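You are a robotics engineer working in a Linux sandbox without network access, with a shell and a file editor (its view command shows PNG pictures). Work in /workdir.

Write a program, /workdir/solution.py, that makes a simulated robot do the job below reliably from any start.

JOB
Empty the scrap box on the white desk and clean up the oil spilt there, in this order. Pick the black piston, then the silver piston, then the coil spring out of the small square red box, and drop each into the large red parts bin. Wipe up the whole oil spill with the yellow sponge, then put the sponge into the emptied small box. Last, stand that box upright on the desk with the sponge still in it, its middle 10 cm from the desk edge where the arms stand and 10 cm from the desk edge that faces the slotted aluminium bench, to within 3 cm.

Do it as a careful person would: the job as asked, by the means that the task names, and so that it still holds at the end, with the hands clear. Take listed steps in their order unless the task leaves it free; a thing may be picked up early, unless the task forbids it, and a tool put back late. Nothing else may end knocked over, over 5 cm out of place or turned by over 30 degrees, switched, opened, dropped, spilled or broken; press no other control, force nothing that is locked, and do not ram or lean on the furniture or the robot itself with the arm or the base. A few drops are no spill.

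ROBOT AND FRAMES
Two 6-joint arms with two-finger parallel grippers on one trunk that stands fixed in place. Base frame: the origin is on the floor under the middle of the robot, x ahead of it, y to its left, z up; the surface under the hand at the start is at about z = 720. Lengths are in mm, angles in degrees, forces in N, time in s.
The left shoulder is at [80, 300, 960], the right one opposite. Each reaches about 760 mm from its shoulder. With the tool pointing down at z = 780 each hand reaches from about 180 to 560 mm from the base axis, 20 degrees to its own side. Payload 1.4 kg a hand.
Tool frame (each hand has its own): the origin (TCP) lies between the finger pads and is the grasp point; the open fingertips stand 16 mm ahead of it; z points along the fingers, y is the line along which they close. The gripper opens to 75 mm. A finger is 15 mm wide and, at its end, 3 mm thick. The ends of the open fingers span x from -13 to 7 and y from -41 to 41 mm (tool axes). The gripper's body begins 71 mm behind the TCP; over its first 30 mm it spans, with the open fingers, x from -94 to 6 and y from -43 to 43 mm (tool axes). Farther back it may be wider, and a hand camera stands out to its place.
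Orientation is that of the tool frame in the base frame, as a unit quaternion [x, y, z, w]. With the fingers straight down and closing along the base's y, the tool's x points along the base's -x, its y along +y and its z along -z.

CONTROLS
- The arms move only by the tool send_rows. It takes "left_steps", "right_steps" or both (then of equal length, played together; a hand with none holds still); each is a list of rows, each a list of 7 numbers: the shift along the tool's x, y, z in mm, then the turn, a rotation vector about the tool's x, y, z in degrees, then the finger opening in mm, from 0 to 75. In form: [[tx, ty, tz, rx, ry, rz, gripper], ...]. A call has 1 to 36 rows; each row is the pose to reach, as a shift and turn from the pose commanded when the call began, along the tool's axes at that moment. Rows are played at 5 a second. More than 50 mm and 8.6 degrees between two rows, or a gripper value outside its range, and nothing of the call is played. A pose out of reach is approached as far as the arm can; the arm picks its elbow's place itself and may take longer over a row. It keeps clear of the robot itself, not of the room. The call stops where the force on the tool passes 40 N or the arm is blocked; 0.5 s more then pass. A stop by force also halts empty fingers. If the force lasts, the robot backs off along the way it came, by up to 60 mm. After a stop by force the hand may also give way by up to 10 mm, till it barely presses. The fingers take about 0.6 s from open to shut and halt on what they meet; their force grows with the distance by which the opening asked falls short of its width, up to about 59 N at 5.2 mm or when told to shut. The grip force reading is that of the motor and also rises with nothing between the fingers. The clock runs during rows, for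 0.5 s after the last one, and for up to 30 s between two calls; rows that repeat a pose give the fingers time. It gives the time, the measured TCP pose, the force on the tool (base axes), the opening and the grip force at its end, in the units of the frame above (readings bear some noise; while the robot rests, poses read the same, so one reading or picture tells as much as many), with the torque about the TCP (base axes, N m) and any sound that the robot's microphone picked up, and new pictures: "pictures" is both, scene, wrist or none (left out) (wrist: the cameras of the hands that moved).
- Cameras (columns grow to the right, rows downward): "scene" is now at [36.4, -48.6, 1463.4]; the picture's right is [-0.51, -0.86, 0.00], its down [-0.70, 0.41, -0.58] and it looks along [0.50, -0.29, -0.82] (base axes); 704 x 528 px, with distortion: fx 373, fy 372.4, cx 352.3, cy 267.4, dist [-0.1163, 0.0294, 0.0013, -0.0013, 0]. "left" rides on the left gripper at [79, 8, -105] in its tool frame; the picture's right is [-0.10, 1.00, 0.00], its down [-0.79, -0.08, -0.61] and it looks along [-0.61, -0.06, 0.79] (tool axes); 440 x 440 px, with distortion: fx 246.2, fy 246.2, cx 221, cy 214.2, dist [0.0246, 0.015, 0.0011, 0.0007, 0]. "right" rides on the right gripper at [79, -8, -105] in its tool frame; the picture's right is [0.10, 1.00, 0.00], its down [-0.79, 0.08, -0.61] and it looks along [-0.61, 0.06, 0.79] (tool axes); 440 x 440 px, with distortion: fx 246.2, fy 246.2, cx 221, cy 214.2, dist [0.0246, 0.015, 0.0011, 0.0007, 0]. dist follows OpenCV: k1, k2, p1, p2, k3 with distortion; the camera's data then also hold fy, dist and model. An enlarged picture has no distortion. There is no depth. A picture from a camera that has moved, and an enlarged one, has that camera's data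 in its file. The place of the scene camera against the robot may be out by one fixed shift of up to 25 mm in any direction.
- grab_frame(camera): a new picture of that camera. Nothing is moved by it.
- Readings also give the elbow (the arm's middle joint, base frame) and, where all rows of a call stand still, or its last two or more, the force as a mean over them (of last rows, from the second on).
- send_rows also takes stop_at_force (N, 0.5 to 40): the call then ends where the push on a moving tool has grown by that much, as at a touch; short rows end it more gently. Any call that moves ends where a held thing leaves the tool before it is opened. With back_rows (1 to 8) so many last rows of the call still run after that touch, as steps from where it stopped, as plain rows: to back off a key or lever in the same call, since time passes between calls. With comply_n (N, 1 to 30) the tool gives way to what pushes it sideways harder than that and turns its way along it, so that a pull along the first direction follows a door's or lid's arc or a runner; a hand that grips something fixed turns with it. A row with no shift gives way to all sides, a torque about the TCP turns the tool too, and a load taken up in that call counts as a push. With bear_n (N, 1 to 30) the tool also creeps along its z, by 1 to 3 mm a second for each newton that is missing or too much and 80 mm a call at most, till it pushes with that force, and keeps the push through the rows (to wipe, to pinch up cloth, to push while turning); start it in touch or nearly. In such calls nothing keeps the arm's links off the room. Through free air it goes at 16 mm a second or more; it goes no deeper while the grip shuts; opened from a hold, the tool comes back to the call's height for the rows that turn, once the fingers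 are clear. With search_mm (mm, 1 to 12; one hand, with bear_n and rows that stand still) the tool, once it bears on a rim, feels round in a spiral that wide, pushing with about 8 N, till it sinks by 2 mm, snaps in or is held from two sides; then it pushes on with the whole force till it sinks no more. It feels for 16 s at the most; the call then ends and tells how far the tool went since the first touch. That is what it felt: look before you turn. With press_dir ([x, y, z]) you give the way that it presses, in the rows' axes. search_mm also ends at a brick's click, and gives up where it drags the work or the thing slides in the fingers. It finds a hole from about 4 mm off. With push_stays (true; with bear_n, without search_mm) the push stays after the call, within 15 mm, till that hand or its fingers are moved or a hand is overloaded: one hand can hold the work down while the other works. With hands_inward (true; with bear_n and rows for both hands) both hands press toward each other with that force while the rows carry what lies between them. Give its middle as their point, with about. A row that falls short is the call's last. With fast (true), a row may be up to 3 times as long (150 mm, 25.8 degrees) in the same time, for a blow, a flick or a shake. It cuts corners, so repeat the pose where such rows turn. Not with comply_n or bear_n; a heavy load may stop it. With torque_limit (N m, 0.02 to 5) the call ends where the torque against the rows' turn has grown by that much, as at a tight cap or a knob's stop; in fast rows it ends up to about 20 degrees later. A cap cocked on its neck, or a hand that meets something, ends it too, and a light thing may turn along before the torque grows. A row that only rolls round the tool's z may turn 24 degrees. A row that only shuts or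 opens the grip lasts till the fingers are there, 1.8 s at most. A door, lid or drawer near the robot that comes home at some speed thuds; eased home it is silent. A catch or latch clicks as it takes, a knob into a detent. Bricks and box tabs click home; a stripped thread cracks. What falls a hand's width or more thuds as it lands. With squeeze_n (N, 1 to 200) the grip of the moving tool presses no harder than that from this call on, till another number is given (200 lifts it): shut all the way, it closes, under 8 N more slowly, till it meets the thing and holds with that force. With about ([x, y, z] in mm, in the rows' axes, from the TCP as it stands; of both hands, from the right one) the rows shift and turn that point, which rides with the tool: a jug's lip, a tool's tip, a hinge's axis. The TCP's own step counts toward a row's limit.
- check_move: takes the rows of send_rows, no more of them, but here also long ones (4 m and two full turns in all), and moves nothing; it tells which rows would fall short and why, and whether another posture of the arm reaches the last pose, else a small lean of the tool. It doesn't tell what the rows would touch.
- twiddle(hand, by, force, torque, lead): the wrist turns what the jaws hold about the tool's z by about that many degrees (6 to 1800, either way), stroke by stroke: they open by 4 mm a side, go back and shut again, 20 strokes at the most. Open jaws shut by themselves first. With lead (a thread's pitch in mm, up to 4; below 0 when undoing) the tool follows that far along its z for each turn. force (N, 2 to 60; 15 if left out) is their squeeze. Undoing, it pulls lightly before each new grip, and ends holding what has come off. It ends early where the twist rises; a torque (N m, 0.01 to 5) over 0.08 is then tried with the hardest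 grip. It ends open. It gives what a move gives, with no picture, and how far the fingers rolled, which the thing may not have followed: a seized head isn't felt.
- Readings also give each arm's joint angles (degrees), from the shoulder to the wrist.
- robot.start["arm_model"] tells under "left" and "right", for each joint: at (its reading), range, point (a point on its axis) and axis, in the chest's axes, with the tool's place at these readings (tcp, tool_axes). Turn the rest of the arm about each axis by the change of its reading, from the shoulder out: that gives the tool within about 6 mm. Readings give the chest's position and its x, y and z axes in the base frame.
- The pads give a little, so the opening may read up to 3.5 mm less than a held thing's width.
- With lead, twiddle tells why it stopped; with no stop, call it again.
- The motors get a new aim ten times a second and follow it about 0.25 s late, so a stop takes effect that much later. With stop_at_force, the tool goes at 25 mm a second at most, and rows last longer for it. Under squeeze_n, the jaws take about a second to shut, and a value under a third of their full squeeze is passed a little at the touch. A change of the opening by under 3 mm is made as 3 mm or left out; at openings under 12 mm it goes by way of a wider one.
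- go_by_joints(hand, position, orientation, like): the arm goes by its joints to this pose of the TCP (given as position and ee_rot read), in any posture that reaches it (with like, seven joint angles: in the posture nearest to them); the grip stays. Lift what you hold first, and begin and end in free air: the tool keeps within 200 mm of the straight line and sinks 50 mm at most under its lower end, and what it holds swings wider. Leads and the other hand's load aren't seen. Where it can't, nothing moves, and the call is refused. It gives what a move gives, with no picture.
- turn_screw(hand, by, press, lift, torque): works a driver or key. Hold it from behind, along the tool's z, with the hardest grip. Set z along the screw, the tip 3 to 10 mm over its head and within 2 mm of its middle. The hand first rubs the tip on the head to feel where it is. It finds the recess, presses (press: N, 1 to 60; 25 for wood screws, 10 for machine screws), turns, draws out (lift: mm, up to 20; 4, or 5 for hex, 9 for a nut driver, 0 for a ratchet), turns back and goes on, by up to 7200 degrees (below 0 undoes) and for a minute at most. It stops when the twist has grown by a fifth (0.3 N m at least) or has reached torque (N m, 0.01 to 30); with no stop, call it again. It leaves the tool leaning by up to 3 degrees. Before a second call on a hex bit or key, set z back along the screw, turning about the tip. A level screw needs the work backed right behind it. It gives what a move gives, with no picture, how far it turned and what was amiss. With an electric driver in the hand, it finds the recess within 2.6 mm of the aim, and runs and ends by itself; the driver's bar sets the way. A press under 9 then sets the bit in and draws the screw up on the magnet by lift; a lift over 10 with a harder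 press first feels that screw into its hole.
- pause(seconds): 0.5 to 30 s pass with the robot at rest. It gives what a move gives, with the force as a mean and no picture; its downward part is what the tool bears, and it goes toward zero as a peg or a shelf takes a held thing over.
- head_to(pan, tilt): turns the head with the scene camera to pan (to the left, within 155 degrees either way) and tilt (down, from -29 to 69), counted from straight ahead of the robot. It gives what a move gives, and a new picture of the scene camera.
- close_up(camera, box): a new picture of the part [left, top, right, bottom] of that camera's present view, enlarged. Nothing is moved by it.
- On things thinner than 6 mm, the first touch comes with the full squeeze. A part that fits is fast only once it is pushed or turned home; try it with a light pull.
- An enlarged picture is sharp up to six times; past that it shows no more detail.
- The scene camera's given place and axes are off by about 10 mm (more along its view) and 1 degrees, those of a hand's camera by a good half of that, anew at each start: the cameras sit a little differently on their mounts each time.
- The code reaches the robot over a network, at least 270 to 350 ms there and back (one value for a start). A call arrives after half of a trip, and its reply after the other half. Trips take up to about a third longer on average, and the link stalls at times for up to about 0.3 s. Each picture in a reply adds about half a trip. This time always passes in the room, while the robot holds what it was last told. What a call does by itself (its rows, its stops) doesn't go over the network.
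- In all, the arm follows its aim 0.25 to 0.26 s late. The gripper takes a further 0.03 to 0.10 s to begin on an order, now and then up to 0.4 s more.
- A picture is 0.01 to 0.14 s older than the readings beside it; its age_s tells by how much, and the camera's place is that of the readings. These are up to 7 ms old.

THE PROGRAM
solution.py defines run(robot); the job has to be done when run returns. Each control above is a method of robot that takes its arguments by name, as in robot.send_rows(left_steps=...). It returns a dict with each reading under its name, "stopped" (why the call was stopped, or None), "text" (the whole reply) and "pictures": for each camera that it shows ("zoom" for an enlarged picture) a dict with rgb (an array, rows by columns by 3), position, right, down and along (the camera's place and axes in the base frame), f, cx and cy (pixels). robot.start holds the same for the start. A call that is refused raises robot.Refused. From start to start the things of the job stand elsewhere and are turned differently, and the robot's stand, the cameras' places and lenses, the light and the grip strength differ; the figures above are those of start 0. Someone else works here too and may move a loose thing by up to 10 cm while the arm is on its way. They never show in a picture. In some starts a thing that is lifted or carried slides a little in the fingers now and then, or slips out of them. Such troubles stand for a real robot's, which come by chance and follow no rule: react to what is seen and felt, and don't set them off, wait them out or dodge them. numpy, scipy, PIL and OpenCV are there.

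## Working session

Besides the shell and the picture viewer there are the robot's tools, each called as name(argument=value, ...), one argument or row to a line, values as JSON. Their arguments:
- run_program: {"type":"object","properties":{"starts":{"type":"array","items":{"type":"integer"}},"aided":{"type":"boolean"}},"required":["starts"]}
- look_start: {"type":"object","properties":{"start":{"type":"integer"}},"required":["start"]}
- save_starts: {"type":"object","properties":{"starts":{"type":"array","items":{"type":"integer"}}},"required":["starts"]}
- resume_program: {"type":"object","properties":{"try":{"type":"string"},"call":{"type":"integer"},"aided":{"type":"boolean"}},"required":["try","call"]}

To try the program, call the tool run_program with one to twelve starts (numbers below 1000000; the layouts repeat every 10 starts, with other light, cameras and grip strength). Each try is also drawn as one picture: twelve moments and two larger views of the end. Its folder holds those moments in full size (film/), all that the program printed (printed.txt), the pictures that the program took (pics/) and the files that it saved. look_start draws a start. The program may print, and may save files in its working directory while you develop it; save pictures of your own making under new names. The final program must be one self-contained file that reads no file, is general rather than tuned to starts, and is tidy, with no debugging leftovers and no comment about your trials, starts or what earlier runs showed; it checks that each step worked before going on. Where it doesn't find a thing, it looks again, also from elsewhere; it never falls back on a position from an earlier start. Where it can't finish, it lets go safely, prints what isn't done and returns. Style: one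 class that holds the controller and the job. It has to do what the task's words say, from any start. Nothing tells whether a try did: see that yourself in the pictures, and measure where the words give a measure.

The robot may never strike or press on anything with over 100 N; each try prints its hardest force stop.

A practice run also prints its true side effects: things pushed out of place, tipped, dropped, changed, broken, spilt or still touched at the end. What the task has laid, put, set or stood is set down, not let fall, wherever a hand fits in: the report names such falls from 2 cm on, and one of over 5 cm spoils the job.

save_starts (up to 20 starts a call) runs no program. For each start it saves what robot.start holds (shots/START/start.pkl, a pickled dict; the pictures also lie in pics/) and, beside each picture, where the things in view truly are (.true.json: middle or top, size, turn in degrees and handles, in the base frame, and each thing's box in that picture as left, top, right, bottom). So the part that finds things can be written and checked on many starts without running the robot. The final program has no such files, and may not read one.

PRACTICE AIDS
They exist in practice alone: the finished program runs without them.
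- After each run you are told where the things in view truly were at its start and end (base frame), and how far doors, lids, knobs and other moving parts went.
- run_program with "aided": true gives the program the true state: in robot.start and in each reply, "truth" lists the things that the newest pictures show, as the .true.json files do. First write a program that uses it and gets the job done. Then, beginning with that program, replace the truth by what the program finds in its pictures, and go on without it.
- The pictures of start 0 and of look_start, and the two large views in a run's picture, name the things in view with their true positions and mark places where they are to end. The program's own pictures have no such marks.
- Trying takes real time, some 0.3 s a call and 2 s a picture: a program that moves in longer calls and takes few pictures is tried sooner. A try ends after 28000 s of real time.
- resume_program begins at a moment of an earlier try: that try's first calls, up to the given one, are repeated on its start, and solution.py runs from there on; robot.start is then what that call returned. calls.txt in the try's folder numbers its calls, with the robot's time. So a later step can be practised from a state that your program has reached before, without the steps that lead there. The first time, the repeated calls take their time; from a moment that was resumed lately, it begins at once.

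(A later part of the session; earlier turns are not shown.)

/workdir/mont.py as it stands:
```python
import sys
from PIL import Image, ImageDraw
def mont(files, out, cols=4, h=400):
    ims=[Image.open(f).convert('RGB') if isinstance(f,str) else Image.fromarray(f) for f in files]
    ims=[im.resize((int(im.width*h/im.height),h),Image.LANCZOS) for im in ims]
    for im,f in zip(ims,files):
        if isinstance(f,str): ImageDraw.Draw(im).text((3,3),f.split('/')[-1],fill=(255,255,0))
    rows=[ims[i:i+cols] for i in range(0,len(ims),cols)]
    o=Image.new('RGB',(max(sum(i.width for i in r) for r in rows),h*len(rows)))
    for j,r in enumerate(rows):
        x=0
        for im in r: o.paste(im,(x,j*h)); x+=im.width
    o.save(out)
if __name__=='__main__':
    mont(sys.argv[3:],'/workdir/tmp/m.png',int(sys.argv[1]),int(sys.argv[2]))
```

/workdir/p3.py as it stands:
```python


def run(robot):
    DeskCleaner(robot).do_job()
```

View /workdir/tmp/m.png

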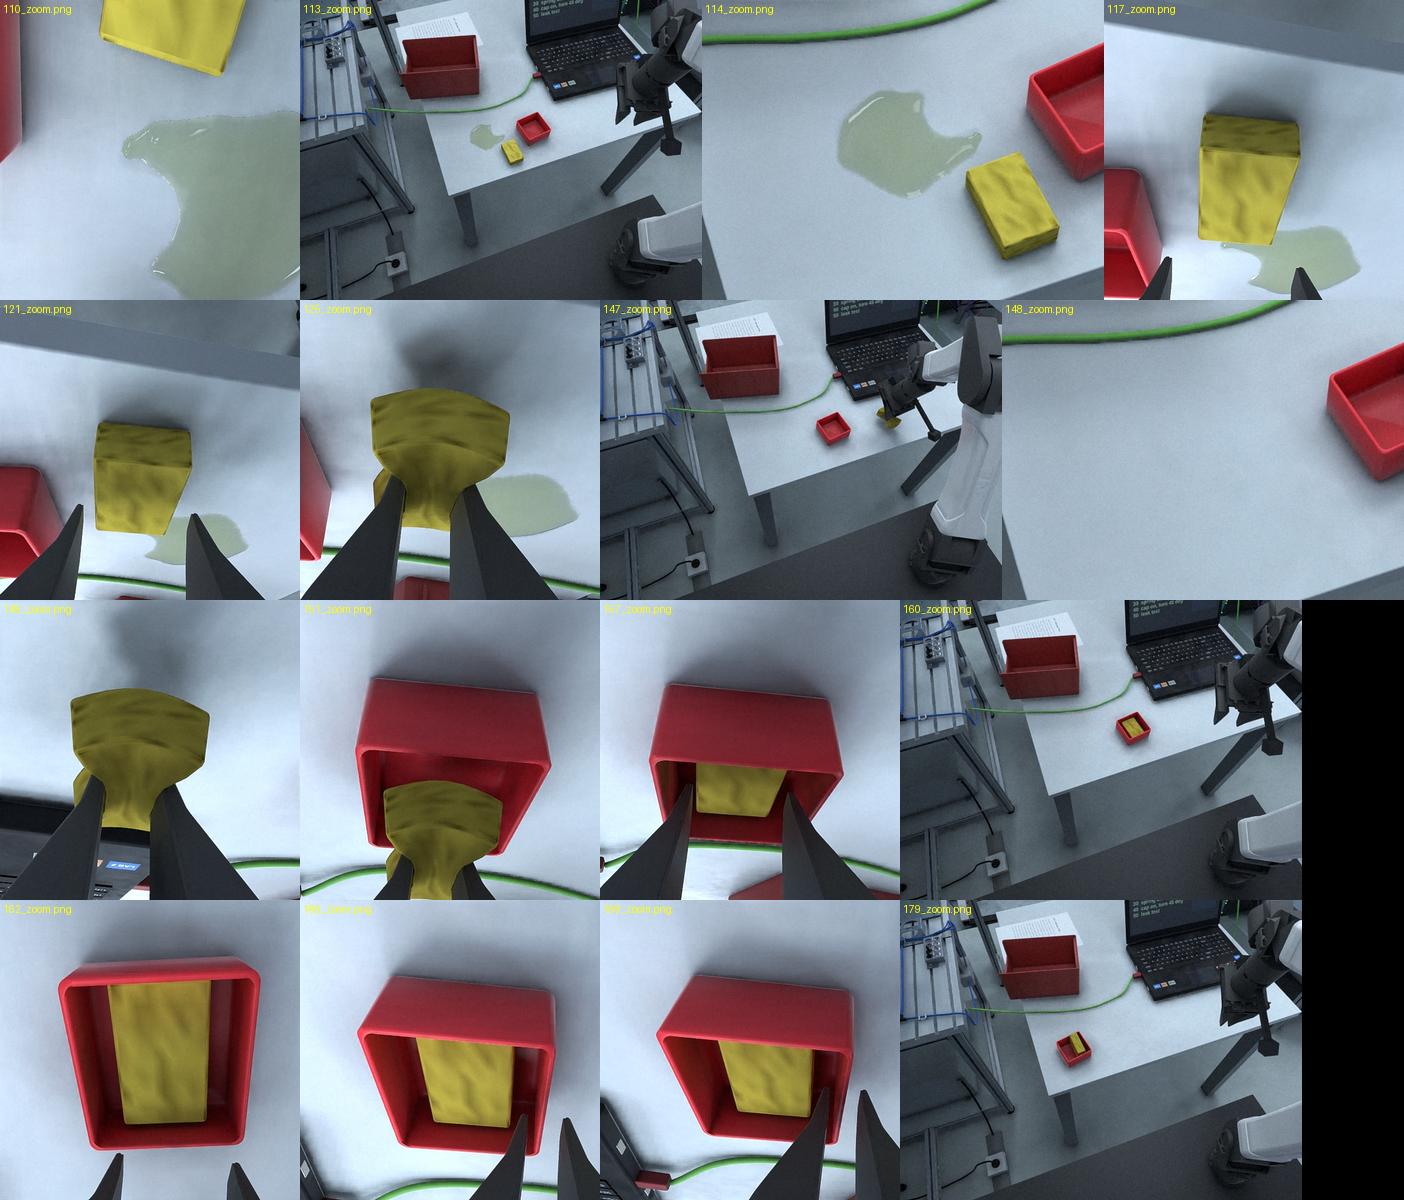

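```bash
cd /workdir && cat > solution.py <<'EOF'
def run(robot):
    print({k: robot.start[k] for k in ("right_position", "right_grip_width", "right_grip_force", "right_ft_force", "stopped")})
    print(robot.start["text"][:300])
    r = robot.grab_frame(camera="right")
    for t in r["truth"] if isinstance(r["truth"], list) else r["truth"].values():
        print(str(t)[:600])
EOF
cat exp.py | head -80
```

```text
def run(robot):
    import sys; sys.path.insert(0, '/workdir')
    import dev
    tap, log = dev.instrument(globals(), robot)
    job = DeskCleaner(tap)
    dev.watch_hold(globals(), job, tap)
    job.do_job()
```

resume_program(
  try="032_start195",
  call=139,
  aided=true,
)

```text
start 195: the program ran to its end; ended at 331 s after 1 calls; force stops 0; side effects: reject box is still touched; picture: runs/033_start195/film.png
truly, at the start (base frame, mm): large piston middle [484.0, -317.0, 735.0], turned 98.0 degrees; parts bin middle [757.0, -109.0, 782.0], turned 166.0 degrees; small piston middle [447.0, -288.0, 735.0], turned 98.0 degrees; coil spring middle [451.0, -321.0, 732.0], turned 98.0 degrees; sponge middle [420.0, -220.0, 731.0]; reject box middle [466.0, -303.0, 740.0], turned 98.0 degrees; white desk top [620.0, -200.0, 720.0], turned -180.0 degrees; air shut-off valve middle [203.0, 545.0, 911.0], turned to 90.0 degrees (shut 0.0, open 90.0); wide-bore barrel middle [424.0, 564.0, 816.0], turned 116.0 degrees; narrow-bore barrel middle [480.0, 564.0, 816.0], turned 79.0 degrees; wide-bore barrel middle [424.0, 620.0, 816.0], turned 5.0 degrees; wide-bore barrel middle [536.0, 564.0, 816.0], turned 42.0 degrees; narrow-bore barrel middle [480.0, 620.0, 816.0], turned -32.0 degrees; barrel tray middle [480.0, 620.0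, 805.0], turned -180.0 degrees; wide-bore barrel middle [424.0, 676.0, 816.0], turned -106.0 degrees
truly, at the end (base frame, mm): parts bin middle [757.0, -109.0, 782.0], turned 166.0 degrees; sponge middle [463.0, -131.0, 763.0]; reject box middle [459.0, -119.0, 758.0], turned 100.0 degrees; white desk top [620.0, -200.0, 720.0], turned -180.0 degrees; network cable middle [636.0, -128.0, 727.0]; wide-bore barrel middle [424.0, 564.0, 816.0], turned 116.0 degrees; narrow-bore barrel middle [480.0, 564.0, 816.0], turned 79.0 degrees; wide-bore barrel middle [424.0, 620.0, 816.0], turned 5.0 degrees; wide-bore barrel middle [536.0, 564.0, 816.0], turned 42.0 degrees; narrow-bore barrel middle [480.0, 620.0, 816.0], turned -32.0 degrees; barrel tray middle [480.0, 620.0, 805.0], turned -180.0 degrees
truly, parts that move: air shut-off valve turns from 0 (shut) to 90 (open) degrees: 90 at the start, 90 to 90 on the way, 90 at the end; space bar slides from 0 (shut) to 2 (open) mm: -0 at the start, -0 to -0 on the way, -0 at the end; escape key slides from 0 (shut) to 2 (open) mm: -0 at the start, -0 to -0 on the way, -0 at the end; enter key slides from 0 (shut) to 2 (open) mm: -0 at the start, -0 to -0 on the way, -0 at the end

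left_ft_force: [0.0, -0.4, 0.0]
left_mean force: [0.16, 0.05, -0.04]
left_wrist_torque: [-0.03, -0.01, -0.06]
left_grip_width: 75.0
left_grip_force: 0.1
left_joint angles: [-0.2, 4.8, 0.0, 87.5, 88.3, 90.3, -0.2
{'name': 'large piston', 'centre': [738.0, -142.0, 731.0], 'size': [20.0, 20.0, 22.0], 'yaw': -156.0, 'tilt': 109, 'foot_top_z': [715.0, 747.0]}
{'name': 'parts bin', 'centre': [757.0, -109.0, 782.0], 'size': [150.0, 235.0, 125.0], 'yaw': 166.0, 'tilt': 0, 'foot_top_z': [720.0, 845.0], 'handles': [[785.0, 2.0, 785.0]]}
{'name': 'small piston', 'centre': [684.0, -157.0, 730.0], 'size': [16.0, 16.0, 22.0], 'yaw': 28.0, 'tilt': 103, 'foot_top_z': [719.0, 742.0]}
{'name': 'sponge', 'centre': [463.0, -131.0, 763.0], 'corners': [[432.0, -143.0, 750.0], [495.0, -138.0, 750.0], [493.0, -118.0, 776.0], [430.0, -123.0, 774.0]], 'top_z': 784.0}
{'name': 'reject box', 'centre': [459.0, -119.0, 758.0], 'size': [75.0, 75.0, 40.0], 'yaw': 100.0, 'tilt': 1, 'foot_top_z': [737.0, 778.0]}
{'name': 'white desk', 'top': [620.0, -200.0, 720.0], 'size': [440.0, 300.0], 'yaw': -180.0}
{'name': 'network cable', 'centre': [636.0, -128.0, 727.0], 'corners': [[663.0, -391.0, 733.0], [700.0, 144.0, 750.0], [700.0, 144.0, 750.0], [633.0, -361.0, 728.0]], 'top_z': 750.0}
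{'name': 'air shut-off valve', 'centre': [203.0, 545.0, 911.0], 'handles': [[203.0, 545.0, 916.0]], 'moves': 'turns', 'axis': [0.0, 0.0, -1.0], 'pivot': [203.0, 545.0, 900.0], 'now': 90.0, 'shut_open': [0.0, 90.0]}
{'name': 'wide-bore barrel', 'centre': [424.0, 564.0, 816.0], 'size': [40.0, 40.0, 25.0], 'yaw': 116.0, 'tilt': 0, 'foot_top_z': [804.0, 829.0]}
{'name': 'narrow-bore barrel', 'centre': [480.0, 564.0, 816.0], 'size': [40.0, 40.0, 25.0], 'yaw': 79.0, 'tilt': 0, 'foot_top_z': [804.0, 829.0]}
{'name': 'wide-bore barrel', 'centre': [424.0, 620.0, 816.0], 'size': [40.0, 40.0, 25.0], 'yaw': 5.0, 'tilt': 0, 'foot_top_z': [804.0, 829.0]}
{'name': 'wide-bore barrel', 'centre': [536.0, 564.0, 816.0], 'size': [40.0, 40.0, 25.0], 'yaw': 42.0, 'tilt': 0, 'foot_top_z': [804.0, 829.0]}
{'name': 'narrow-bore barrel', 'centre': [480.0, 620.0, 816.0], 'size': [40.0, 40.0, 25.0], 'yaw': -32.0, 'tilt': 0, 'foot_top_z': [804.0, 829.0]}
{'name': 'barrel tray', 'centre': [480.0, 620.0, 805.0], 'size': [176.0, 176.0, 10.0], 'yaw': -180.0, 'tilt': 0, 'foot_top_z': [800.0, 810.0]}
{'name': 'wide-bore barrel', 'centre': [424.0, 676.0, 816.0], 'size': [40.0, 40.0, 25.0], 'yaw': -106.0, 'tilt': 0, 'foot_top_z': [804.0, 829.0]}
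```

```bash
cd /workdir && cat > solution.py <<'EOF'
def run(robot):
    r = robot.grab_frame(camera="right")
    print({k: robot.start[k] for k in ("right_position", "right_grip_width", "right_grip_force", "right_ft_force", "stopped")})
    for t in r["truth"]:
        if t["name"] in ("sponge", "reject box"): print(t)
EOF
```

```text
(no output)
```

resume_program(
  try="032_start195",
  call=136,
  aided=true,
)

```text
start 195: the program ran to its end; ended at 324 s after 1 calls; force stops 0; side effects: none; picture: runs/034_start195/film.png
truly, at the start (base frame, mm): large piston middle [484.0, -317.0, 735.0], turned 98.0 degrees; parts bin middle [757.0, -109.0, 782.0], turned 166.0 degrees; small piston middle [447.0, -288.0, 735.0], turned 98.0 degrees; coil spring middle [451.0, -321.0, 732.0], turned 98.0 degrees; sponge middle [420.0, -220.0, 731.0]; reject box middle [466.0, -303.0, 740.0], turned 98.0 degrees; white desk top [620.0, -200.0, 720.0], turned -180.0 degrees; air shut-off valve middle [203.0, 545.0, 911.0], turned to 90.0 degrees (shut 0.0, open 90.0); wide-bore barrel middle [424.0, 564.0, 816.0], turned 116.0 degrees; narrow-bore barrel middle [480.0, 564.0, 816.0], turned 79.0 degrees; wide-bore barrel middle [424.0, 620.0, 816.0], turned 5.0 degrees; wide-bore barrel middle [536.0, 564.0, 816.0], turned 42.0 degrees; narrow-bore barrel middle [480.0, 620.0, 816.0], turned -32.0 degrees; barrel tray middle [480.0, 620.0, 805.0], turned -180.0 degrees; wide-bore barrel middle [424.0, 676.0, 816.0], turned -106.0 degrees
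truly, at the end (base frame, mm): parts bin middle [757.0, -109.0, 782.0], turned 166.0 degrees; sponge middle [468.0, -305.0, 735.0]; reject box middle [469.0, -304.0, 740.0], turned 98.0 degrees; white desk top [620.0, -200.0, 720.0], turned -180.0 degrees; network cable middle [636.0, -128.0, 727.0]; escape key middle [754.0, -453.0, 744.0], slid to -0.0 (shut 0.0, open 2.0); wide-bore barrel middle [424.0, 564.0, 816.0], turned 116.0 degrees; narrow-bore barrel middle [480.0, 564.0, 816.0], turned 79.0 degrees; laptop middle [669.0, -595.0, 736.0], turned -93.0 degrees; wide-bore barrel middle [424.0, 620.0, 816.0], turned 5.0 degrees; wide-bore barrel middle [536.0, 564.0, 816.0], turned 42.0 degrees; narrow-bore barrel middle [480.0, 620.0, 816.0], turned -32.0 degrees; barrel tray middle [480.0, 620.0, 805.0], turned -180.0 degrees
truly, parts that move: air shut-off valve turns from 0 (shut) to 90 (open) degrees: 90 at the start, 90 to 90 on the way, 90 at the end; space bar slides from 0 (shut) to 2 (open) mm: -0 at the start, -0 to -0 on the way, -0 at the end; escape key slides from 0 (shut) to 2 (open) mm: -0 at the start, -0 to -0 on the way, -0 at the end; enter key slides from 0 (shut) to 2 (open) mm: -0 at the start, -0 to -0 on the way, -0 at the end
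{'right_position': [461.7, -267.8, 755.3], 'right_grip_width': 15.2, 'right_grip_force': 0.1, 'right_ft_force': [0.1, -0.2, 1.4], 'stopped': None}
{'name': 'sponge', 'centre': [468.0, -305.0, 735.0], 'corners': [[439.0, -329.0, 736.0], [502.0, -321.0, 736.0], [496.0, -281.0, 736.0], [434.0, -289.0, 736.0]], 'top_z': 746.0}
{'name': 'reject box', 'centre': [469.0, -304.0, 740.0], 'size': [75.0, 75.0, 40.0], 'yaw': 98.0, 'tilt': 0, 'foot_top_z': [720.0, 760.0]}
```

resume_program(
  try="032_start195",
  call=138,
  aided=true,
)

```text
start 195: the program ran to its end; ended at 327 s after 1 calls; force stops 0; side effects: reject box is still touched; picture: runs/035_start195/film.png
truly, at the start (base frame, mm): large piston middle [484.0, -317.0, 735.0], turned 98.0 degrees; parts bin middle [757.0, -109.0, 782.0], turned 166.0 degrees; small piston middle [447.0, -288.0, 735.0], turned 98.0 degrees; coil spring middle [451.0, -321.0, 732.0], turned 98.0 degrees; sponge middle [420.0, -220.0, 731.0]; reject box middle [466.0, -303.0, 740.0], turned 98.0 degrees; white desk top [620.0, -200.0, 720.0], turned -180.0 degrees; air shut-off valve middle [203.0, 545.0, 911.0], turned to 90.0 degrees (shut 0.0, open 90.0); wide-bore barrel middle [424.0, 564.0, 816.0], turned 116.0 degrees; narrow-bore barrel middle [480.0, 564.0, 816.0], turned 79.0 degrees; wide-bore barrel middle [424.0, 620.0, 816.0], turned 5.0 degrees; wide-bore barrel middle [536.0, 564.0, 816.0], turned 42.0 degrees; narrow-bore barrel middle [480.0, 620.0, 816.0], turned -32.0 degrees; barrel tray middle [480.0, 620.0, 805.0], turned -180.0 degrees; wide-bore barrel middle [424.0, 676.0, 816.0], turned -106.0 degrees
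truly, at the end (base frame, mm): parts bin middle [757.0, -109.0, 782.0], turned 166.0 degrees; sponge middle [465.0, -303.0, 748.0]; reject box middle [465.0, -304.0, 753.0], turned 98.0 degrees; white desk top [620.0, -200.0, 720.0], turned -180.0 degrees; network cable middle [636.0, -128.0, 727.0]; escape key middle [754.0, -453.0, 744.0], slid to -0.0 (shut 0.0, open 2.0); wide-bore barrel middle [424.0, 564.0, 816.0], turned 116.0 degrees; narrow-bore barrel middle [480.0, 564.0, 816.0], turned 79.0 degrees; laptop middle [669.0, -595.0, 736.0], turned -93.0 degrees; wide-bore barrel middle [424.0, 620.0, 816.0], turned 5.0 degrees; wide-bore barrel middle [536.0, 564.0, 816.0], turned 42.0 degrees; narrow-bore barrel middle [480.0, 620.0, 816.0], turned -32.0 degrees; barrel tray middle [480.0, 620.0, 805.0], turned -180.0 degrees
truly, parts that move: air shut-off valve turns from 0 (shut) to 90 (open) degrees: 90 at the start, 90 to 90 on the way, 90 at the end; escape key slides from 0 (shut) to 2 (open) mm: -0 at the start, -0 to -0 on the way, -0 at the end
{'right_position': [460.0, -268.4, 768.6], 'right_grip_width': 2.2, 'right_grip_force': 51.4, 'right_ft_force': [1.0, -0.1, -3.5], 'stopped': None}
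{'name': 'sponge', 'centre': [465.0, -303.0, 748.0], 'corners': [[437.0, -328.0, 749.0], [499.0, -319.0, 749.0], [493.0, -279.0, 748.0], [431.0, -288.0, 749.0]], 'top_z': 759.0}
{'name': 'reject box', 'centre': [465.0, -304.0, 753.0], 'size': [75.0, 75.0, 40.0], 'yaw': 98.0, 'tilt': 1, 'foot_top_z': [732.0, 774.0]}
```

```bash
cd /workdir && head -3 runs/033_start195/printed.txt | cut -c1-400; ls runs/033_start195/film runs/033_start195/pics | head -40; python3 mont.py 4 400 $(ls runs/035_start195/pics/*.png | tail -1) $(ls runs/033_start195/pics/*.png | tail -1)
cat > solution.py <<'EOF'
import numpy as np
from scipy.spatial.transform import Rotation
def run(robot):
    R = Rotation.from_quat(robot.start["right_ee_rot"]).as_matrix()
    for i in range(8):
        d = R.T @ np.array([-1, 23., 0.6])
        r = robot.send_rows(right_steps=[[*map(float, d * s), 0, 0, 0, 0] for s in (0.5, 1)], pictures="wrist")
        print({k: r[k] for k in ("right_position", "right_grip_width", "right_grip_force", "right_ft_force", "stopped")})
        for t in r["truth"]:
            if t["name"] in ("sponge", "reject box"): print(t["name"], t["centre"], t.get("tilt"), t.get("top_z"))
EOF
```

```text
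{'right_position': [450.4, -80.3, 774.1], 'right_grip_width': 2.2, 'right_grip_force': 51.4, 'right_ft_force': [-3.6, -3.3, -0.1], 'stopped': None}
t: 330.6
left_position: [303.0, 302.2, 1033.6]
runs/033_start195/film:
00_0s.png
01_20s.png
02_43s.png
03_61s.png
04_82s.png
05_98s.png
06_129s.png
07_153s.png
08_189s.png
09_224s.png
10_282s.png
11_331s.png

runs/033_start195/pics:
176_right.json
176_right.png
```

View /workdir/tmp/m.png

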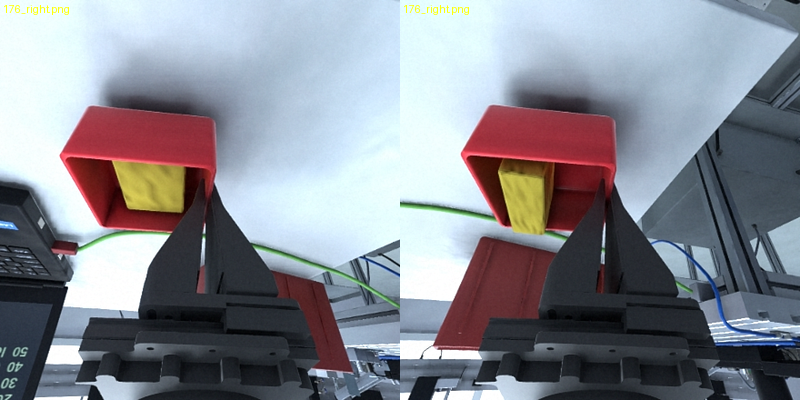

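resume_program(
  try="032_start195",
  call=138,
  aided=true,
)

```text
start 195: the program ran to its end; ended at 337 s after 8 calls; force stops 0; side effects: reject box is still touched; picture: runs/036_start195/film.png
truly, at the start (base frame, mm): large piston middle [484.0, -317.0, 735.0], turned 98.0 degrees; parts bin middle [757.0, -109.0, 782.0], turned 166.0 degrees; small piston middle [447.0, -288.0, 735.0], turned 98.0 degrees; coil spring middle [451.0, -321.0, 732.0], turned 98.0 degrees; sponge middle [420.0, -220.0, 731.0]; reject box middle [466.0, -303.0, 740.0], turned 98.0 degrees; white desk top [620.0, -200.0, 720.0], turned -180.0 degrees; air shut-off valve middle [203.0, 545.0, 911.0], turned to 90.0 degrees (shut 0.0, open 90.0); wide-bore barrel middle [424.0, 564.0, 816.0], turned 116.0 degrees; narrow-bore barrel middle [480.0, 564.0, 816.0], turned 79.0 degrees; wide-bore barrel middle [424.0, 620.0, 816.0], turned 5.0 degrees; wide-bore barrel middle [536.0, 564.0, 816.0], turned 42.0 degrees; narrow-bore barrel middle [480.0, 620.0, 816.0], turned -32.0 degrees; barrel tray middle [480.0, 620.0, 805.0], turned -180.0 degrees; wide-bore barrel middle [424.0, 676.0, 816.0], turned -106.0 degrees
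truly, at the end (base frame, mm): parts bin middle [757.0, -109.0, 782.0], turned 166.0 degrees; sponge middle [463.0, -123.0, 763.0]; reject box middle [464.0, -123.0, 767.0], turned 98.0 degrees; white desk top [620.0, -200.0, 720.0], turned -180.0 degrees; network cable middle [636.0, -128.0, 727.0]; wide-bore barrel middle [424.0, 564.0, 816.0], turned 116.0 degrees; narrow-bore barrel middle [480.0, 564.0, 816.0], turned 79.0 degrees; wide-bore barrel middle [424.0, 620.0, 816.0], turned 5.0 degrees; wide-bore barrel middle [536.0, 564.0, 816.0], turned 42.0 degrees; narrow-bore barrel middle [480.0, 620.0, 816.0], turned -32.0 degrees; barrel tray middle [480.0, 620.0, 805.0], turned -180.0 degrees
truly, parts that move: air shut-off valve turns from 0 (shut) to 90 (open) degrees: 90 at the start, 90 to 90 on the way, 90 at the end; escape key slides from 0 (shut) to 2 (open) mm: -0 at the start, -0 to -0 on the way, -0 at the end
{'right_position': [459.8, -246.3, 771.1], 'right_grip_width': 2.2, 'right_grip_force': 51.0, 'right_ft_force': [-0.6, -0.7, -1.9], 'stopped': None}
sponge [465.0, -283.0, 751.0] None 761.0
reject box [466.0, -283.0, 756.0] 0 None
{'right_position': [460.3, -223.9, 774.5], 'right_grip_width': 2.2, 'right_grip_force': 51.2, 'right_ft_force': [-1.0, -0.4, -2.2], 'stopped': None}
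sponge [466.0, -261.0, 754.0] None 765.0
reject box [466.0, -261.0, 759.0] 1 None
{'right_position': [461.1, -200.5, 778.6], 'right_grip_width': 2.2, 'right_grip_force': 51.0, 'right_ft_force': [-5.0, -1.4, 0.8], 'stopped': None}
sponge [467.0, -238.0, 759.0] None 770.0
reject box [468.0, -238.0, 764.0] 1 None
{'right_position': [461.6, -177.1, 781.2], 'right_grip_width': 2.2, 'right_grip_force': 50.9, 'right_ft_force': [-3.9, -0.8, 0.4], 'stopped': None}
sponge [468.0, -215.0, 761.0] None 773.0
reject box [468.0, -215.0, 766.0] 1 None
{'right_position': [460.3, -154.3, 782.4], 'right_grip_width': 2.2, 'right_grip_force': 50.8, 'right_ft_force': [-4.2, -1.3, 0.2], 'stopped': None}
sponge [467.0, -192.0, 762.0] None 774.0
reject box [467.0, -192.0, 767.0] 1 None
{'right_position': [459.2, -130.9, 782.1], 'right_grip_width': 2.2, 'right_grip_force': 50.7, 'right_ft_force': [-5.3, -2.9, -0.1], 'stopped': None}
sponge [466.0, -169.0, 762.0] None 773.0
reject box [466.0, -169.0, 767.0] 1 None
{'right_position': [457.9, -108.6, 782.4], 'right_grip_width': 2.2, 'right_grip_force': 50.7, 'right_ft_force': [-4.9, -3.5, -0.6], 'stopped': None}
sponge [464.0, -147.0, 762.0] None 774.0
reject box [465.0, -147.0, 767.0] 1 None
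{'right_position': [456.7, -84.6, 782.8], 'right_grip_width': 2.2, 'right_grip_force': 50.8, 'right_ft_force': [-4.8, -3.2, 0.8], 'stopped': None}
sponge [463.0, -123.0, 763.0] None 774.0
reject box [464.0, -124.0, 767.0] 1 None
```

```bash
cd /workdir && cat p1.py p2.py p3.py > solution.py && cmp solution.py tmp/sol_v3.py && cat p1.py
```

```text
"""Empty the scrap box into the parts bin, wipe up the oil, pack the sponge into the box and stand it at the desk's corner.

The right arm does the work. The head camera tells where things are on the desk; the hand camera, calibrated on the
fingertips, guides the last centimetres. A hand pose is [x, y, z, yaw, pitch, lean] (all angles 0: fingers down,
closing along y); a thing's place is [x, y, z of its foot, yaw]. Lengths are in mm, angles in degrees.
"""
from functools import partial
from itertools import product
from types import SimpleNamespace

import cv2
import numpy as np
from scipy import ndimage
from scipy.optimize import least_squares
from scipy.spatial.transform import Rotation

DESK, CLUTTER = 720.0, 22.0                                 # the desk's level, and the height of flat things on it
BOX, BIN, SPONGE = (75, 75, 40), (148, 232, 124), (65, 42, 22)
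BOX_FLOOR, BOX_WALL = 4.0, 2.8
# The parts as cylinders along their axis: (from, to, radius).
PARTS = {"black piston": ((0, 5, 10), (5, 22, 4)), "silver piston": ((0, 5, 8), (5, 22, 4)), "coil spring": ((0, 16, 7.5),)}
WORK_AREA = ((180, 980), (-560, 170))                       # the right arm's side of the room, in x and y
HEAD = (-20, 57)                                            # pan and tilt that show this area
PARK = np.array([300, -420, 960, -25, 15, 0.0])             # out of the head camera's way
TIP = np.array([6.0, 1.15, 15.5])                           # the corner of a shut finger that the hand camera sees
PAD = np.array([-1.5, 0, 11.0])                             # where the fingers pinch a small thing
JOINT_LAG = np.array([0.16, 0.55, 0.32, 0.25, 0.22, 0.3])   # friction: how far each joint trails its command
UP = np.array([0, 0, 1.0, 0, 0, 0])


# ---------------------------------------------------------------- geometry

def turn(rotvec):
    return Rotation.from_rotvec(rotvec, degrees=True).as_matrix()


def rotvec_of(matrix):
    return Rotation.from_matrix(matrix).as_rotvec(degrees=True)


def wrap(angle, period=360):
    return (angle + period / 2) % period - period / 2


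def length(v):
    return np.linalg.norm(v, axis=-1)


def unit(v):
    return v / (length(v)[..., None] + 1e-9)


def axes_of(pose):
    angles = np.stack([pose[..., 3], pose[..., 5], 180 - pose[..., 4]], -1)
    return Rotation.from_euler("ZXY", angles, degrees=True).as_matrix()


def pose_of(position, axes):
    yaw, lean, nod = Rotation.from_matrix(axes).as_euler("ZXY", degrees=True)
    return np.r_[position, yaw, wrap(180 - nod), lean]


def poses_at(points, angles, in_tool):
    """The hand poses with these angles that bring a point of the tool to the given points."""
    poses = np.c_[np.zeros((len(angles), 3)), angles]
    poses[:, :3] = points - (axes_of(poses) @ np.asarray(in_tool, float)[..., None])[..., 0]
    return poses


def placed(points, place):
    return np.asarray(points) @ turn([0, 0, place[3]]).T + place[:3]


def local(points, place):
    return (np.asarray(points) - place[:3]) @ turn([0, 0, place[3]])


def in_work_area(points):
    low, high = np.array(WORK_AREA).T
    return ((points[..., :2] > low) & (points[..., :2] < high)).all(-1)


def corners(size, grow=0.0, radius=4.0):
    """Corner points of an upright block with rounded edges."""
    a = np.radians([0, 45, 90])
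    quarter = np.array(size[:2]) / 2 + grow - radius + radius * np.c_[np.cos(a), np.sin(a)]
    return np.array([[x * i, y * j, z] for (x, y), i, j, z in product(quarter, (1, -1), (1, -1), (0, size[2]))])


def walls(size, step, heights, inset=0.0):
    """Points on the four walls of an upright block."""
    a, b = np.array(size[:2]) / 2 - inset
    ring = [(x, s * b) for x in np.linspace(-a, a, int(2 * a / step) + 2) for s in (1, -1)]
    ring += [(s * a, y) for y in np.linspace(-b, b, int(2 * b / step) + 2) for s in (1, -1)]
    return np.array([(x, y, z) for x, y in ring for z in heights])


def part_rings(name, lying, count=2):
    """For each cylinder of a part, rings of points along it. A lying part points along x."""
    cylinders = PARTS[name]
    a = np.radians(np.arange(0, 360, 20))
    rings = np.array([[np.c_[r * np.cos(a), r * np.sin(a), np.full(len(a), z)] for z in np.linspace(z0, z1, count)]
                      for z0, z1, r in cylinders])
    if lying:
        (_, _, thick), (z0, z1, thin) = cylinders[0], cylinders[-1]
        rings = (rings - [0, 0, z1 / 2]) @ turn([0, 90 + np.degrees(np.arctan2(thick - thin, z1 - z0)), 0]).T
        rings[..., 2] -= rings[..., 2].min()
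    return rings


def finger_back(h):
    """The tool x of a finger's slanted edge, h behind its tip."""
    return np.interp(h, [0, 30, 40, 50, 57], [-4, -38, -52, -78, -98])


def finger_thickness(h):
    return np.interp(h, [0, 23, 62], [2.3, 7.5, 29])


def in_tool_axes(points, poses):
    return (points - poses[:, None, :3]) @ axes_of(poses)


def finger_gap(points, poses, opening, shutting=False):
    """For each pose, how far the fingers stay from the points, if need be while they shut."""
    x, y, z = np.moveaxis(in_tool_axes(points, poses), -1, 0)
    h, out = 16 - z, abs(y) - np.reshape(opening, (-1, 1)) / 2
    beyond = [x - 6.5, (finger_back(h) - x) * 0.6, -98 - x, (out - finger_thickness(h)) * 0.95, -h, h - 87]
    return np.max(beyond if shutting else [*beyond, -out], 0).min(1)


def body_gap(points, poses, load=None):
    """For each pose, how far the gripper's body, wrist, camera and load stay from the points and the desk."""
    blocks = [((-98, -45, -101), (7, 45, -71)), ((-85, -40, -260), (-5, 40, -101)),
              ((-10, -18, -135), (70, 2, -105)), ((62, -30, -145), (112, 14, -92))]
    ends = np.array([c for low, high in blocks for c in product(*zip(low, high))])
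    gaps = [(axes_of(poses)[:, 2] @ ends.T).min(1) + poses[:, 2] - DESK - CLUTTER]
    seen = in_tool_axes(points, poses)
    for low, high in blocks + ([] if load is None else [load]):
        gaps.append(np.maximum(low - seen, seen - high).max(-1).min(1))
    return np.min(gaps, 0)


# ---------------------------------------------------------------- pictures

def view_of(picture):
    axes = Rotation.from_matrix(np.array([picture[k] for k in ("right", "down", "along")]).T).as_matrix()
    return SimpleNamespace(rgb=cv2.GaussianBlur(picture["rgb"].astype(np.float32), (0, 0), 0.8), axes=axes, f=picture["f"],
                           eye=np.array(picture["position"], float), centre=np.array([picture["cx"], picture["cy"]]))


def project(view, points):
    seen = (np.asarray(points) - view.eye) @ view.axes
    return view.centre + view.f * seen[..., :2] / np.maximum(seen[..., 2:], 10.0)


def rays(view, pixels):
    xy = (np.asarray(pixels, float) - view.centre) / view.f
    return np.concatenate([xy, np.ones_like(xy[..., :1])], -1) @ view.axes.T


def on_plane(view, pixels, z):
    way = rays(view, pixels)
    return view.eye + way * (z - view.eye[2]) / np.minimum(way[..., 2:], -1e-3)


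def ground(view, z):
    """Where each pixel's ray meets the level z."""
    return on_plane(view, np.moveaxis(np.indices(view.rgb.shape[:2])[::-1], 0, -1), z)


def shows_work_area(view):
    return in_work_area(ground(view, DESK + BIN[2] / 2))


def points_of(view, mask, z, step=4.0):
    """What a mask covers on the level z, as points of a grid."""
    points = on_plane(view, np.argwhere(mask)[:, ::-1], z)
    return np.unique(np.round((points - [0, 0, z]) / step), axis=0) * step + [0, 0, z]


def pixels_per_mm(view, point):
    return view.f / max((point[:3] - view.eye) @ view.axes[:, 2], 50.0)


def sample(image, pixels):
    """The picture's values at a grid of pixels; NaN outside it."""
    pixels = np.clip(pixels, -9, 9999).astype(np.float32)
    return cv2.remap(image.astype(np.float32), pixels, None, cv2.INTER_LINEAR, borderValue=(np.nan,) * 3)


def level_grid(middle, half, step):
    """A level square of points; x grows with the row, y with the column."""
    ticks = np.arange(-round(half / step), round(half / step) + 1) * step
    return np.stack(np.meshgrid(ticks, ticks, [0.0], indexing="ij"), -1)[:, :, 0] + middle[:3]


def silhouette(view, points):
    mask = np.zeros(view.rgb.shape[:2], np.uint8)
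    cv2.fillConvexPoly(mask, cv2.convexHull(project(view, points).round().astype(np.int32)), 1)
    return mask > 0


def part_silhouette(view, part):
    return silhouette(view, placed(part_rings(part.name, part.lying).reshape(-1, 3), part.place))


def white_balance(rgb):
    """The gains that make the bright, plain surfaces of a picture grey."""
    rgb = rgb[rgb.max(-1) <= max(np.median(rgb), 248)]      # overexposed pixels don't show the cast
    light = rgb.min(-1)
    low, high = np.percentile(light, [75, 95])
    grey = rgb[(light >= low) & (light <= high)].mean(0)
    return grey.mean() / grey


def redness(rgb):
    rest = rgb[..., 1:].max(-1)
    return (rgb[..., 0] - rest) / (rgb[..., 0] + rest + 10)


def yellowness(rgb):
    both = rgb[..., :2].min(-1)
    return (both - rgb[..., 2]) / (both + rgb[..., 2] + 10)


def is_red(rgb):
    return ndimage.binary_opening(redness(rgb) > 0.17)


def is_yellow(rgb):
    return ndimage.binary_opening((yellowness(rgb) > 0.3) & (rgb[..., 0] > 0.85 * rgb[..., 1]), iterations=2)


def is_coloured(rgb):
    return (redness(rgb) > 0.12) | (yellowness(rgb) > 0.2) | (redness(rgb[..., [1, 0, 2]]) > 0.07)


def grown(mask, pixels):
    return ndimage.maximum_filter(mask, 2 * int(pixels) + 1)


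def largest(mask):
    labels, count = ndimage.label(mask)
    return labels == 1 + np.argmax(np.bincount(labels.ravel())[1:]) if count else mask


def outline_points(mask, shade):
    """Sub-pixel points of a mask's outline, where it borders on the bright desk."""
    points, light = [np.zeros((0, 2))], np.percentile(shade, 80)
    steps = np.arange(-4, 4.1, 0.5)
    for contour in cv2.findContours(mask.astype(np.uint8), cv2.RETR_EXTERNAL, cv2.CHAIN_APPROX_NONE)[0]:
        if len(contour) < 40:
            continue
        line = ndimage.gaussian_filter1d(contour[:, 0].astype(float), 2, axis=0, mode="wrap")
        out = unit(np.roll(line, -3, 0) - np.roll(line, 3, 0))[::2, ::-1] * [-1, 1]
        across = sample(shade, line[::2, None] + steps[:, None] * out[:, None])
        inner, outer = across[:, :3].mean(1), across[:, -3:].mean(1)
        clear = np.isfinite(across).all(1) & (outer > inner + 10) & (outer > 0.45 * light)
        inside = ((outer[clear, None] - across[clear]) / (outer - inner)[clear, None]).clip(0, 1)
        points.append(line[::2][clear] + out[clear] * (inside.sum(1) * 0.5 - 4.25)[:, None])
    return np.concatenate(points)


def outside_by(shape, pixels):
    """How far each pixel lies outside the convex hull of the shape's pixels."""
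    hull = shape[cv2.convexHull(shape.astype(np.float32), returnPoints=False)[:, 0]]
    out = unit(np.roll(hull, -1, 0) - hull)[:, ::-1] * [1, -1]
    return (pixels @ out.T - (hull * out).sum(1)).max(1)


def fit_block(view, mask, size, guess=None, rise=0.0):
    """The place of a block on the desk whose outline fits the mask, or None. rise: how unsure the desk's height is."""
    edge = outline_points(mask, view.rgb[..., 2])
    if len(edge) < 25:
        return None
    shape = corners(size)
    middle = on_plane(view, np.argwhere(mask).mean(0)[::-1], DESK + size[2] / 2)
    slack = max(pixels_per_mm(view, middle) * max(size) / 85, 0.9)
    edge = edge[(outside_by(edge, edge) > -3 * slack) | (np.arange(len(edge)) % 4 == 0)]   # notches count for less
    starts = [[*middle[:2], 0, yaw] for yaw in range(0, 90 if size[0] == size[1] else 180, 30)]

    def place_of(fit):
        return fit * [1, 1, rise, 1] + [0, 0, DESK, 0]

    def misfit(fit):
        return np.r_[outside_by(project(view, placed(shape, place_of(fit))), edge) / slack, np.full(25, fit[2] / 5)]

    fits = (least_squares(misfit, start, loss="soft_l1", max_nfev=25).x for start in starts) if guess is None else [guess * [1, 1, 0, 1]]
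    best = min((least_squares(misfit, fit, loss="cauchy", max_nfev=25) for fit in fits), key=lambda fit: fit.cost)
    filled = mask[silhouette(view, placed(shape, place_of(best.x)))]
    if (abs(best.fun[:len(edge)]) < 2.5).mean() < 0.45 or filled.sum() < 0.25 * filled.size + 1:
        return None
    return place_of(best.x)


def box_edges(eye):
    """Points on the small box's clearly seen edges, each with the edge's way and the way in which the red fades."""
    rows, bead = [], BOX_WALL / 2
    for out in np.array([[1.0, 0, 0], [0, 1, 0], [-1, 0, 0], [0, -1, 0]]):
        along = np.cross([0, 0, 1], out)
        rim = out * (BOX[0] / 2 - bead) + [0, 0, BOX[2] - bead]
        side = unit(np.cross(along, eye - rim))
        wall_seen = eye @ out - BOX[0] / 2 > 0.15 * length(eye)
        lines = [(rim - bead * side, -out), (out * BOX[0] / 2 + [0, 0, 0.3] if wall_seen else rim + bead * side, out)]
        rows += [(point + s * along, along, fade) for point, fade in lines for s in np.linspace(-30, 30, 16)]
    return np.array(rows).transpose(1, 0, 2)


def refine_box(view, place):
    """Snap the box's edges to the picture: its foot's middle, its axes, and the share of the edges that was found."""
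    red = view.rgb[..., 0] - view.rgb[..., 1]
    scale, upright = pixels_per_mm(view, place), turn([0, 0, place[3]])
    fit = np.r_[place[:3], 0, 0, 0]

    def pixels(points, fit):
        return project(view, points @ (turn(fit[3:]) @ upright).T + fit[:3])

    def miss(fit):
        return ((pixels(points, fit) - found) * normal).sum(1) / scale

    def cost(fit):
        off = miss(fit)
        return np.r_[weight * np.sign(off) * np.sqrt(np.log1p((off / 0.4) ** 2)), fit[3:5] / 1.5, (fit[2] - DESK) / 10]

    for reach in (3.0, 2.0, 1.2, 1.2):
        points, along, fade = box_edges((view.eye - fit[:3]) @ turn(fit[3:]) @ upright)
        at = pixels(points, fit)
        normal = unit(pixels(points + along, fit) - at)[:, ::-1] * [1, -1]
        normal *= np.sign(((pixels(points + fade, fit) - at) * normal).sum(1))[:, None]
        steps = np.arange(-reach * scale - 2, reach * scale + 2, 0.25)
        line = at[:, None] + steps[:, None] * normal[:, None]
        fall = np.nan_to_num(sample(red, line - normal[:, None]) - sample(red, line + normal[:, None]))
        peak, height = fall.argmax(1), fall.max(1)
        weight = (height / (0.4 * np.percentile(height, 85) + 1)).clip(0, 1) * (peak > 0) * (peak < len(steps) - 1)
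        found = at + steps[peak, None] * normal
        fit = least_squares(cost, fit).x
    return fit[:3], turn(fit[3:]) @ upright, ((abs(miss(fit)) < 0.6) & (weight > 0.3)).mean()


def find_desk_edge(view, inside, heading):
    """The first long, straight step down in brightness from a point on the desk: (outward normal, offset) or None."""
    grey = np.maximum(redness(view.rgb), yellowness(view.rgb)) < 0.04
    shade = np.where(grey, np.log(view.rgb.mean(-1) + 5), np.nan)
    out, along, angles = np.arange(0, 600.0), np.arange(-90, 90.0, 3), heading + np.arange(-15, 15.1, 0.5)
    steps = []
    for angle in angles:
        grid = placed(np.stack(np.meshgrid(out, along, [0.0], indexing="ij"), -1)[:, :, 0], [*inside[:2], DESK, angle])
        strip = sample(shade, project(view, grid))
        steps.append(np.percentile(np.nan_to_num(strip[:-4] - strip[4:]), 25, axis=1))
    steps = np.array(steps)
    strong = np.flatnonzero(steps.max(0) > 0.04)
    if not len(strong):
        return None
    near = steps[:, strong[0]:strong[0] + 12]
    i, j = np.unravel_index(near.argmax(), near.shape)
    normal = turn([0, 0, angles[i]])[:2, 0]
    return normal, normal @ inside[:2] + out[strong[0] + j] + 2


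def without_details(image, size):
    """The picture without its bright details that are under this many pixels wide."""
    shape = cv2.MORPH_ELLIPSE if size < 25 else cv2.MORPH_RECT
    return cv2.morphologyEx(image.astype(np.float32), cv2.MORPH_OPEN, cv2.getStructuringElement(shape, (int(size) | 1,) * 2))


def darkness(view, size):
    """How much darker each pixel is than its surroundings of this many pixels."""
    shade = -np.log(view.rgb.mean(-1) + 5)
    return shade - without_details(shade, size)


def oil_stains(view, desk):
    """Which of the desk's pixels are tinted and darkened by oil, and which are hidden by other things."""
    tint, light = yellowness(view.rgb), view.rgb.mean(-1)
    scale = pixels_per_mm(view, on_plane(view, view.centre, DESK))
    things = is_coloured(view.rgb) | (light < 0.45 * np.percentile(light[desk], 75))
    hidden = grown(things, 1 + 5 * scale)
    stained = (tint > np.median(tint[desk & ~things]) + 0.025) & (darkness(view, 130 * scale) > 0.07)
    return ndimage.binary_opening(stained & desk & ~hidden), hidden


def likeness(view, name, visible, scale, in_box):
    """How much each pixel looks like the part, and not like the inside of the red box or the desk."""
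    red, green = view.rgb[..., 0], view.rgb[..., 1]
    if name == "coil spring":
        wires = [-without_details(-shade, 3 * scale) - without_details(shade, 3 * scale) for shade in np.log([red + 30, green + 30])]
        return (5 * (np.max(wires, 0) - 2 * np.median(wires))).clip(0, 1)
    if not in_box:
        return (darkness(view, 36 * scale) - 0.5).clip(0, 1)
    level = np.percentile(red[visible], 75)
    if name == "black piston":
        return (2 - (red - green) / (0.11 * level)).clip(0, 1) * (red < 0.55 * level)
    green = np.where(visible, green, 255)
    return (2 * (without_details(green, 1.8 * scale) - without_details(green, 24 * scale)) / level - 0.2).clip(0, 1)


def edge_field(image, faint):
    """At each pixel a vector at twice the angle of the edge there; it is short where the edge is faint."""
    dx, dy = np.nan_to_num(np.gradient(np.atleast_3d(image), axis=(0, 1)))
    doubled = ((dx + 1j * dy) ** 2).mean(-1)
    return (np.dstack([doubled.real, doubled.imag]) / (abs(doubled) + faint ** 2)[..., None]).astype(np.float32)


def part_template(view, name, lying, place, half, step):
    """How a part looks from the camera, drawn on the level on which it stands."""
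    side = 2 * round(half / step) + 1
    canvas = np.zeros((side, side), np.float32)

    def drawn(points):
        flat = on_plane(view, project(view, placed(points.reshape(-1, 3), place)), place[2]) - place[:3]
        return ((flat[:, 1::-1] / step + side // 2) * 16).round().astype(np.int32)

    if name == "coil spring":
        rings = part_rings(name, lying, 16)[0]
        cv2.polylines(canvas, [drawn(ring) for ring in rings * 0.93 + rings.mean((0, 1)) * 0.07], True, 1.0, 2, shift=4)
    else:
        mirrors = name == "silver piston" and not lying     # its upright sides take the colour of the ground
        for rings in part_rings(name, lying):
            cv2.fillConvexPoly(canvas, cv2.convexHull(drawn(rings)), 0.35 if mirrors else 1.0, shift=4)
            cv2.fillConvexPoly(canvas, cv2.convexHull(drawn(rings[-1])), 1.0, shift=4)
    return cv2.GaussianBlur(canvas, (0, 0), 0.5 / step)


def match_part(view, name, visible, middle, reach, in_box):
    """The part's best match within reach of the middle. Bare metal on the desk is matched by its edges."""
    step, half, by_edges = 0.5, 36, name == "silver piston" and not in_box
    grid = level_grid(middle, reach + half, step)
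    at = project(view, grid)
    seen = (sample(visible, at) > 0.99).astype(np.float32)
    shades = np.where(visible[..., None], np.log(view.rgb + 30), np.nan)
    if by_edges:
        image = edge_field(sample(shades, at), 0.02)
    else:
        image = np.nan_to_num(sample(likeness(view, name, visible, pixels_per_mm(view, middle), in_box), at)) * seen
    image = np.atleast_3d(cv2.GaussianBlur(image, (0, 0), 0.8))
    margin = round(half / step)
    grid = grid[margin:-margin, margin:-margin]

    def match(lying, place):
        template = part_template(view, name, lying, place, half, step)
        window = ndimage.binary_fill_holes(ndimage.binary_dilation(template > 0.1, iterations=6)).astype(np.float32)
        template = edge_field(template, 0.2) if by_edges else template[..., None]
        weight = length(template) ** 2
        both, own, power = (cv2.matchTemplate(a, b, cv2.TM_CCORR)
                            for a, b in ((image, template), (seen, weight), (length(image) ** 2, window)))
        own = np.maximum(own, 0.6 * weight.sum())
        score = both / np.sqrt(own * (power + 0.05 * weight.sum())) * (2 if by_edges else 1)
        i, j = np.unravel_index(score.argmax(), score.shape)
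        return SimpleNamespace(name=name, lying=lying, place=np.r_[grid[i, j], place[3]], score=score[i, j], strength=(both / own)[i, j])

    upright = match(False, match(False, np.r_[middle[:3], 0]).place)
    if name == "coil spring":                               # lying, its coils show as parallel lines
        lines = edge_field(sample(shades, project(view, level_grid(upright.place + [0, 0, 8, 0], 10, 0.25))), 1.0)
        x, y = lines.sum((0, 1)) / (length(lines).sum() + 1e-9)
        return match(True, np.r_[upright.place[:3], np.degrees(np.arctan2(y, x)) / 2]) if np.hypot(x, y) > 0.43 else upright
    lying = max((match(True, np.r_[middle[:3], yaw]) for yaw in range(0, 360, 20)), key=lambda part: part.score)
    lying = max((match(True, lying.place + [0, 0, 0, d]) for d in (-10, -5, 0, 5, 10)), key=lambda part: part.score)
    return lying if lying.score > upright.score + 0.03 else upright
```

```bash
cd /workdir && cat > endpics.py <<'EOF'
import sys, glob
from PIL import Image, ImageDraw
runs = sorted(glob.glob(sys.argv[1]))
ims = []
for r in runs:
    f = sorted(glob.glob(r + '/pics/*_zoom.png'), key=lambda s: int(s.split('/')[-1].split('_')[0]))[-1]
    im = Image.open(f).convert('RGB')
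    w, h = im.size
    im = im.crop((int(w*.18), int(h*.05), int(w*.78), int(h*.75))).resize((440, 385), Image.LANCZOS)
    ImageDraw.Draw(im).text((3, 3), r.split('/')[-1], fill=(255, 255, 0))
    ims.append(im)
o = Image.new('RGB', (440*4, 385*((len(ims)+3)//4)))
for i, im in enumerate(ims): o.paste(im, (440*(i%4), 385*(i//4)))
o.save('tmp/m.png')
EOF
python3 endpics.py 'runs/032_*'
```

```text
(no output)
```

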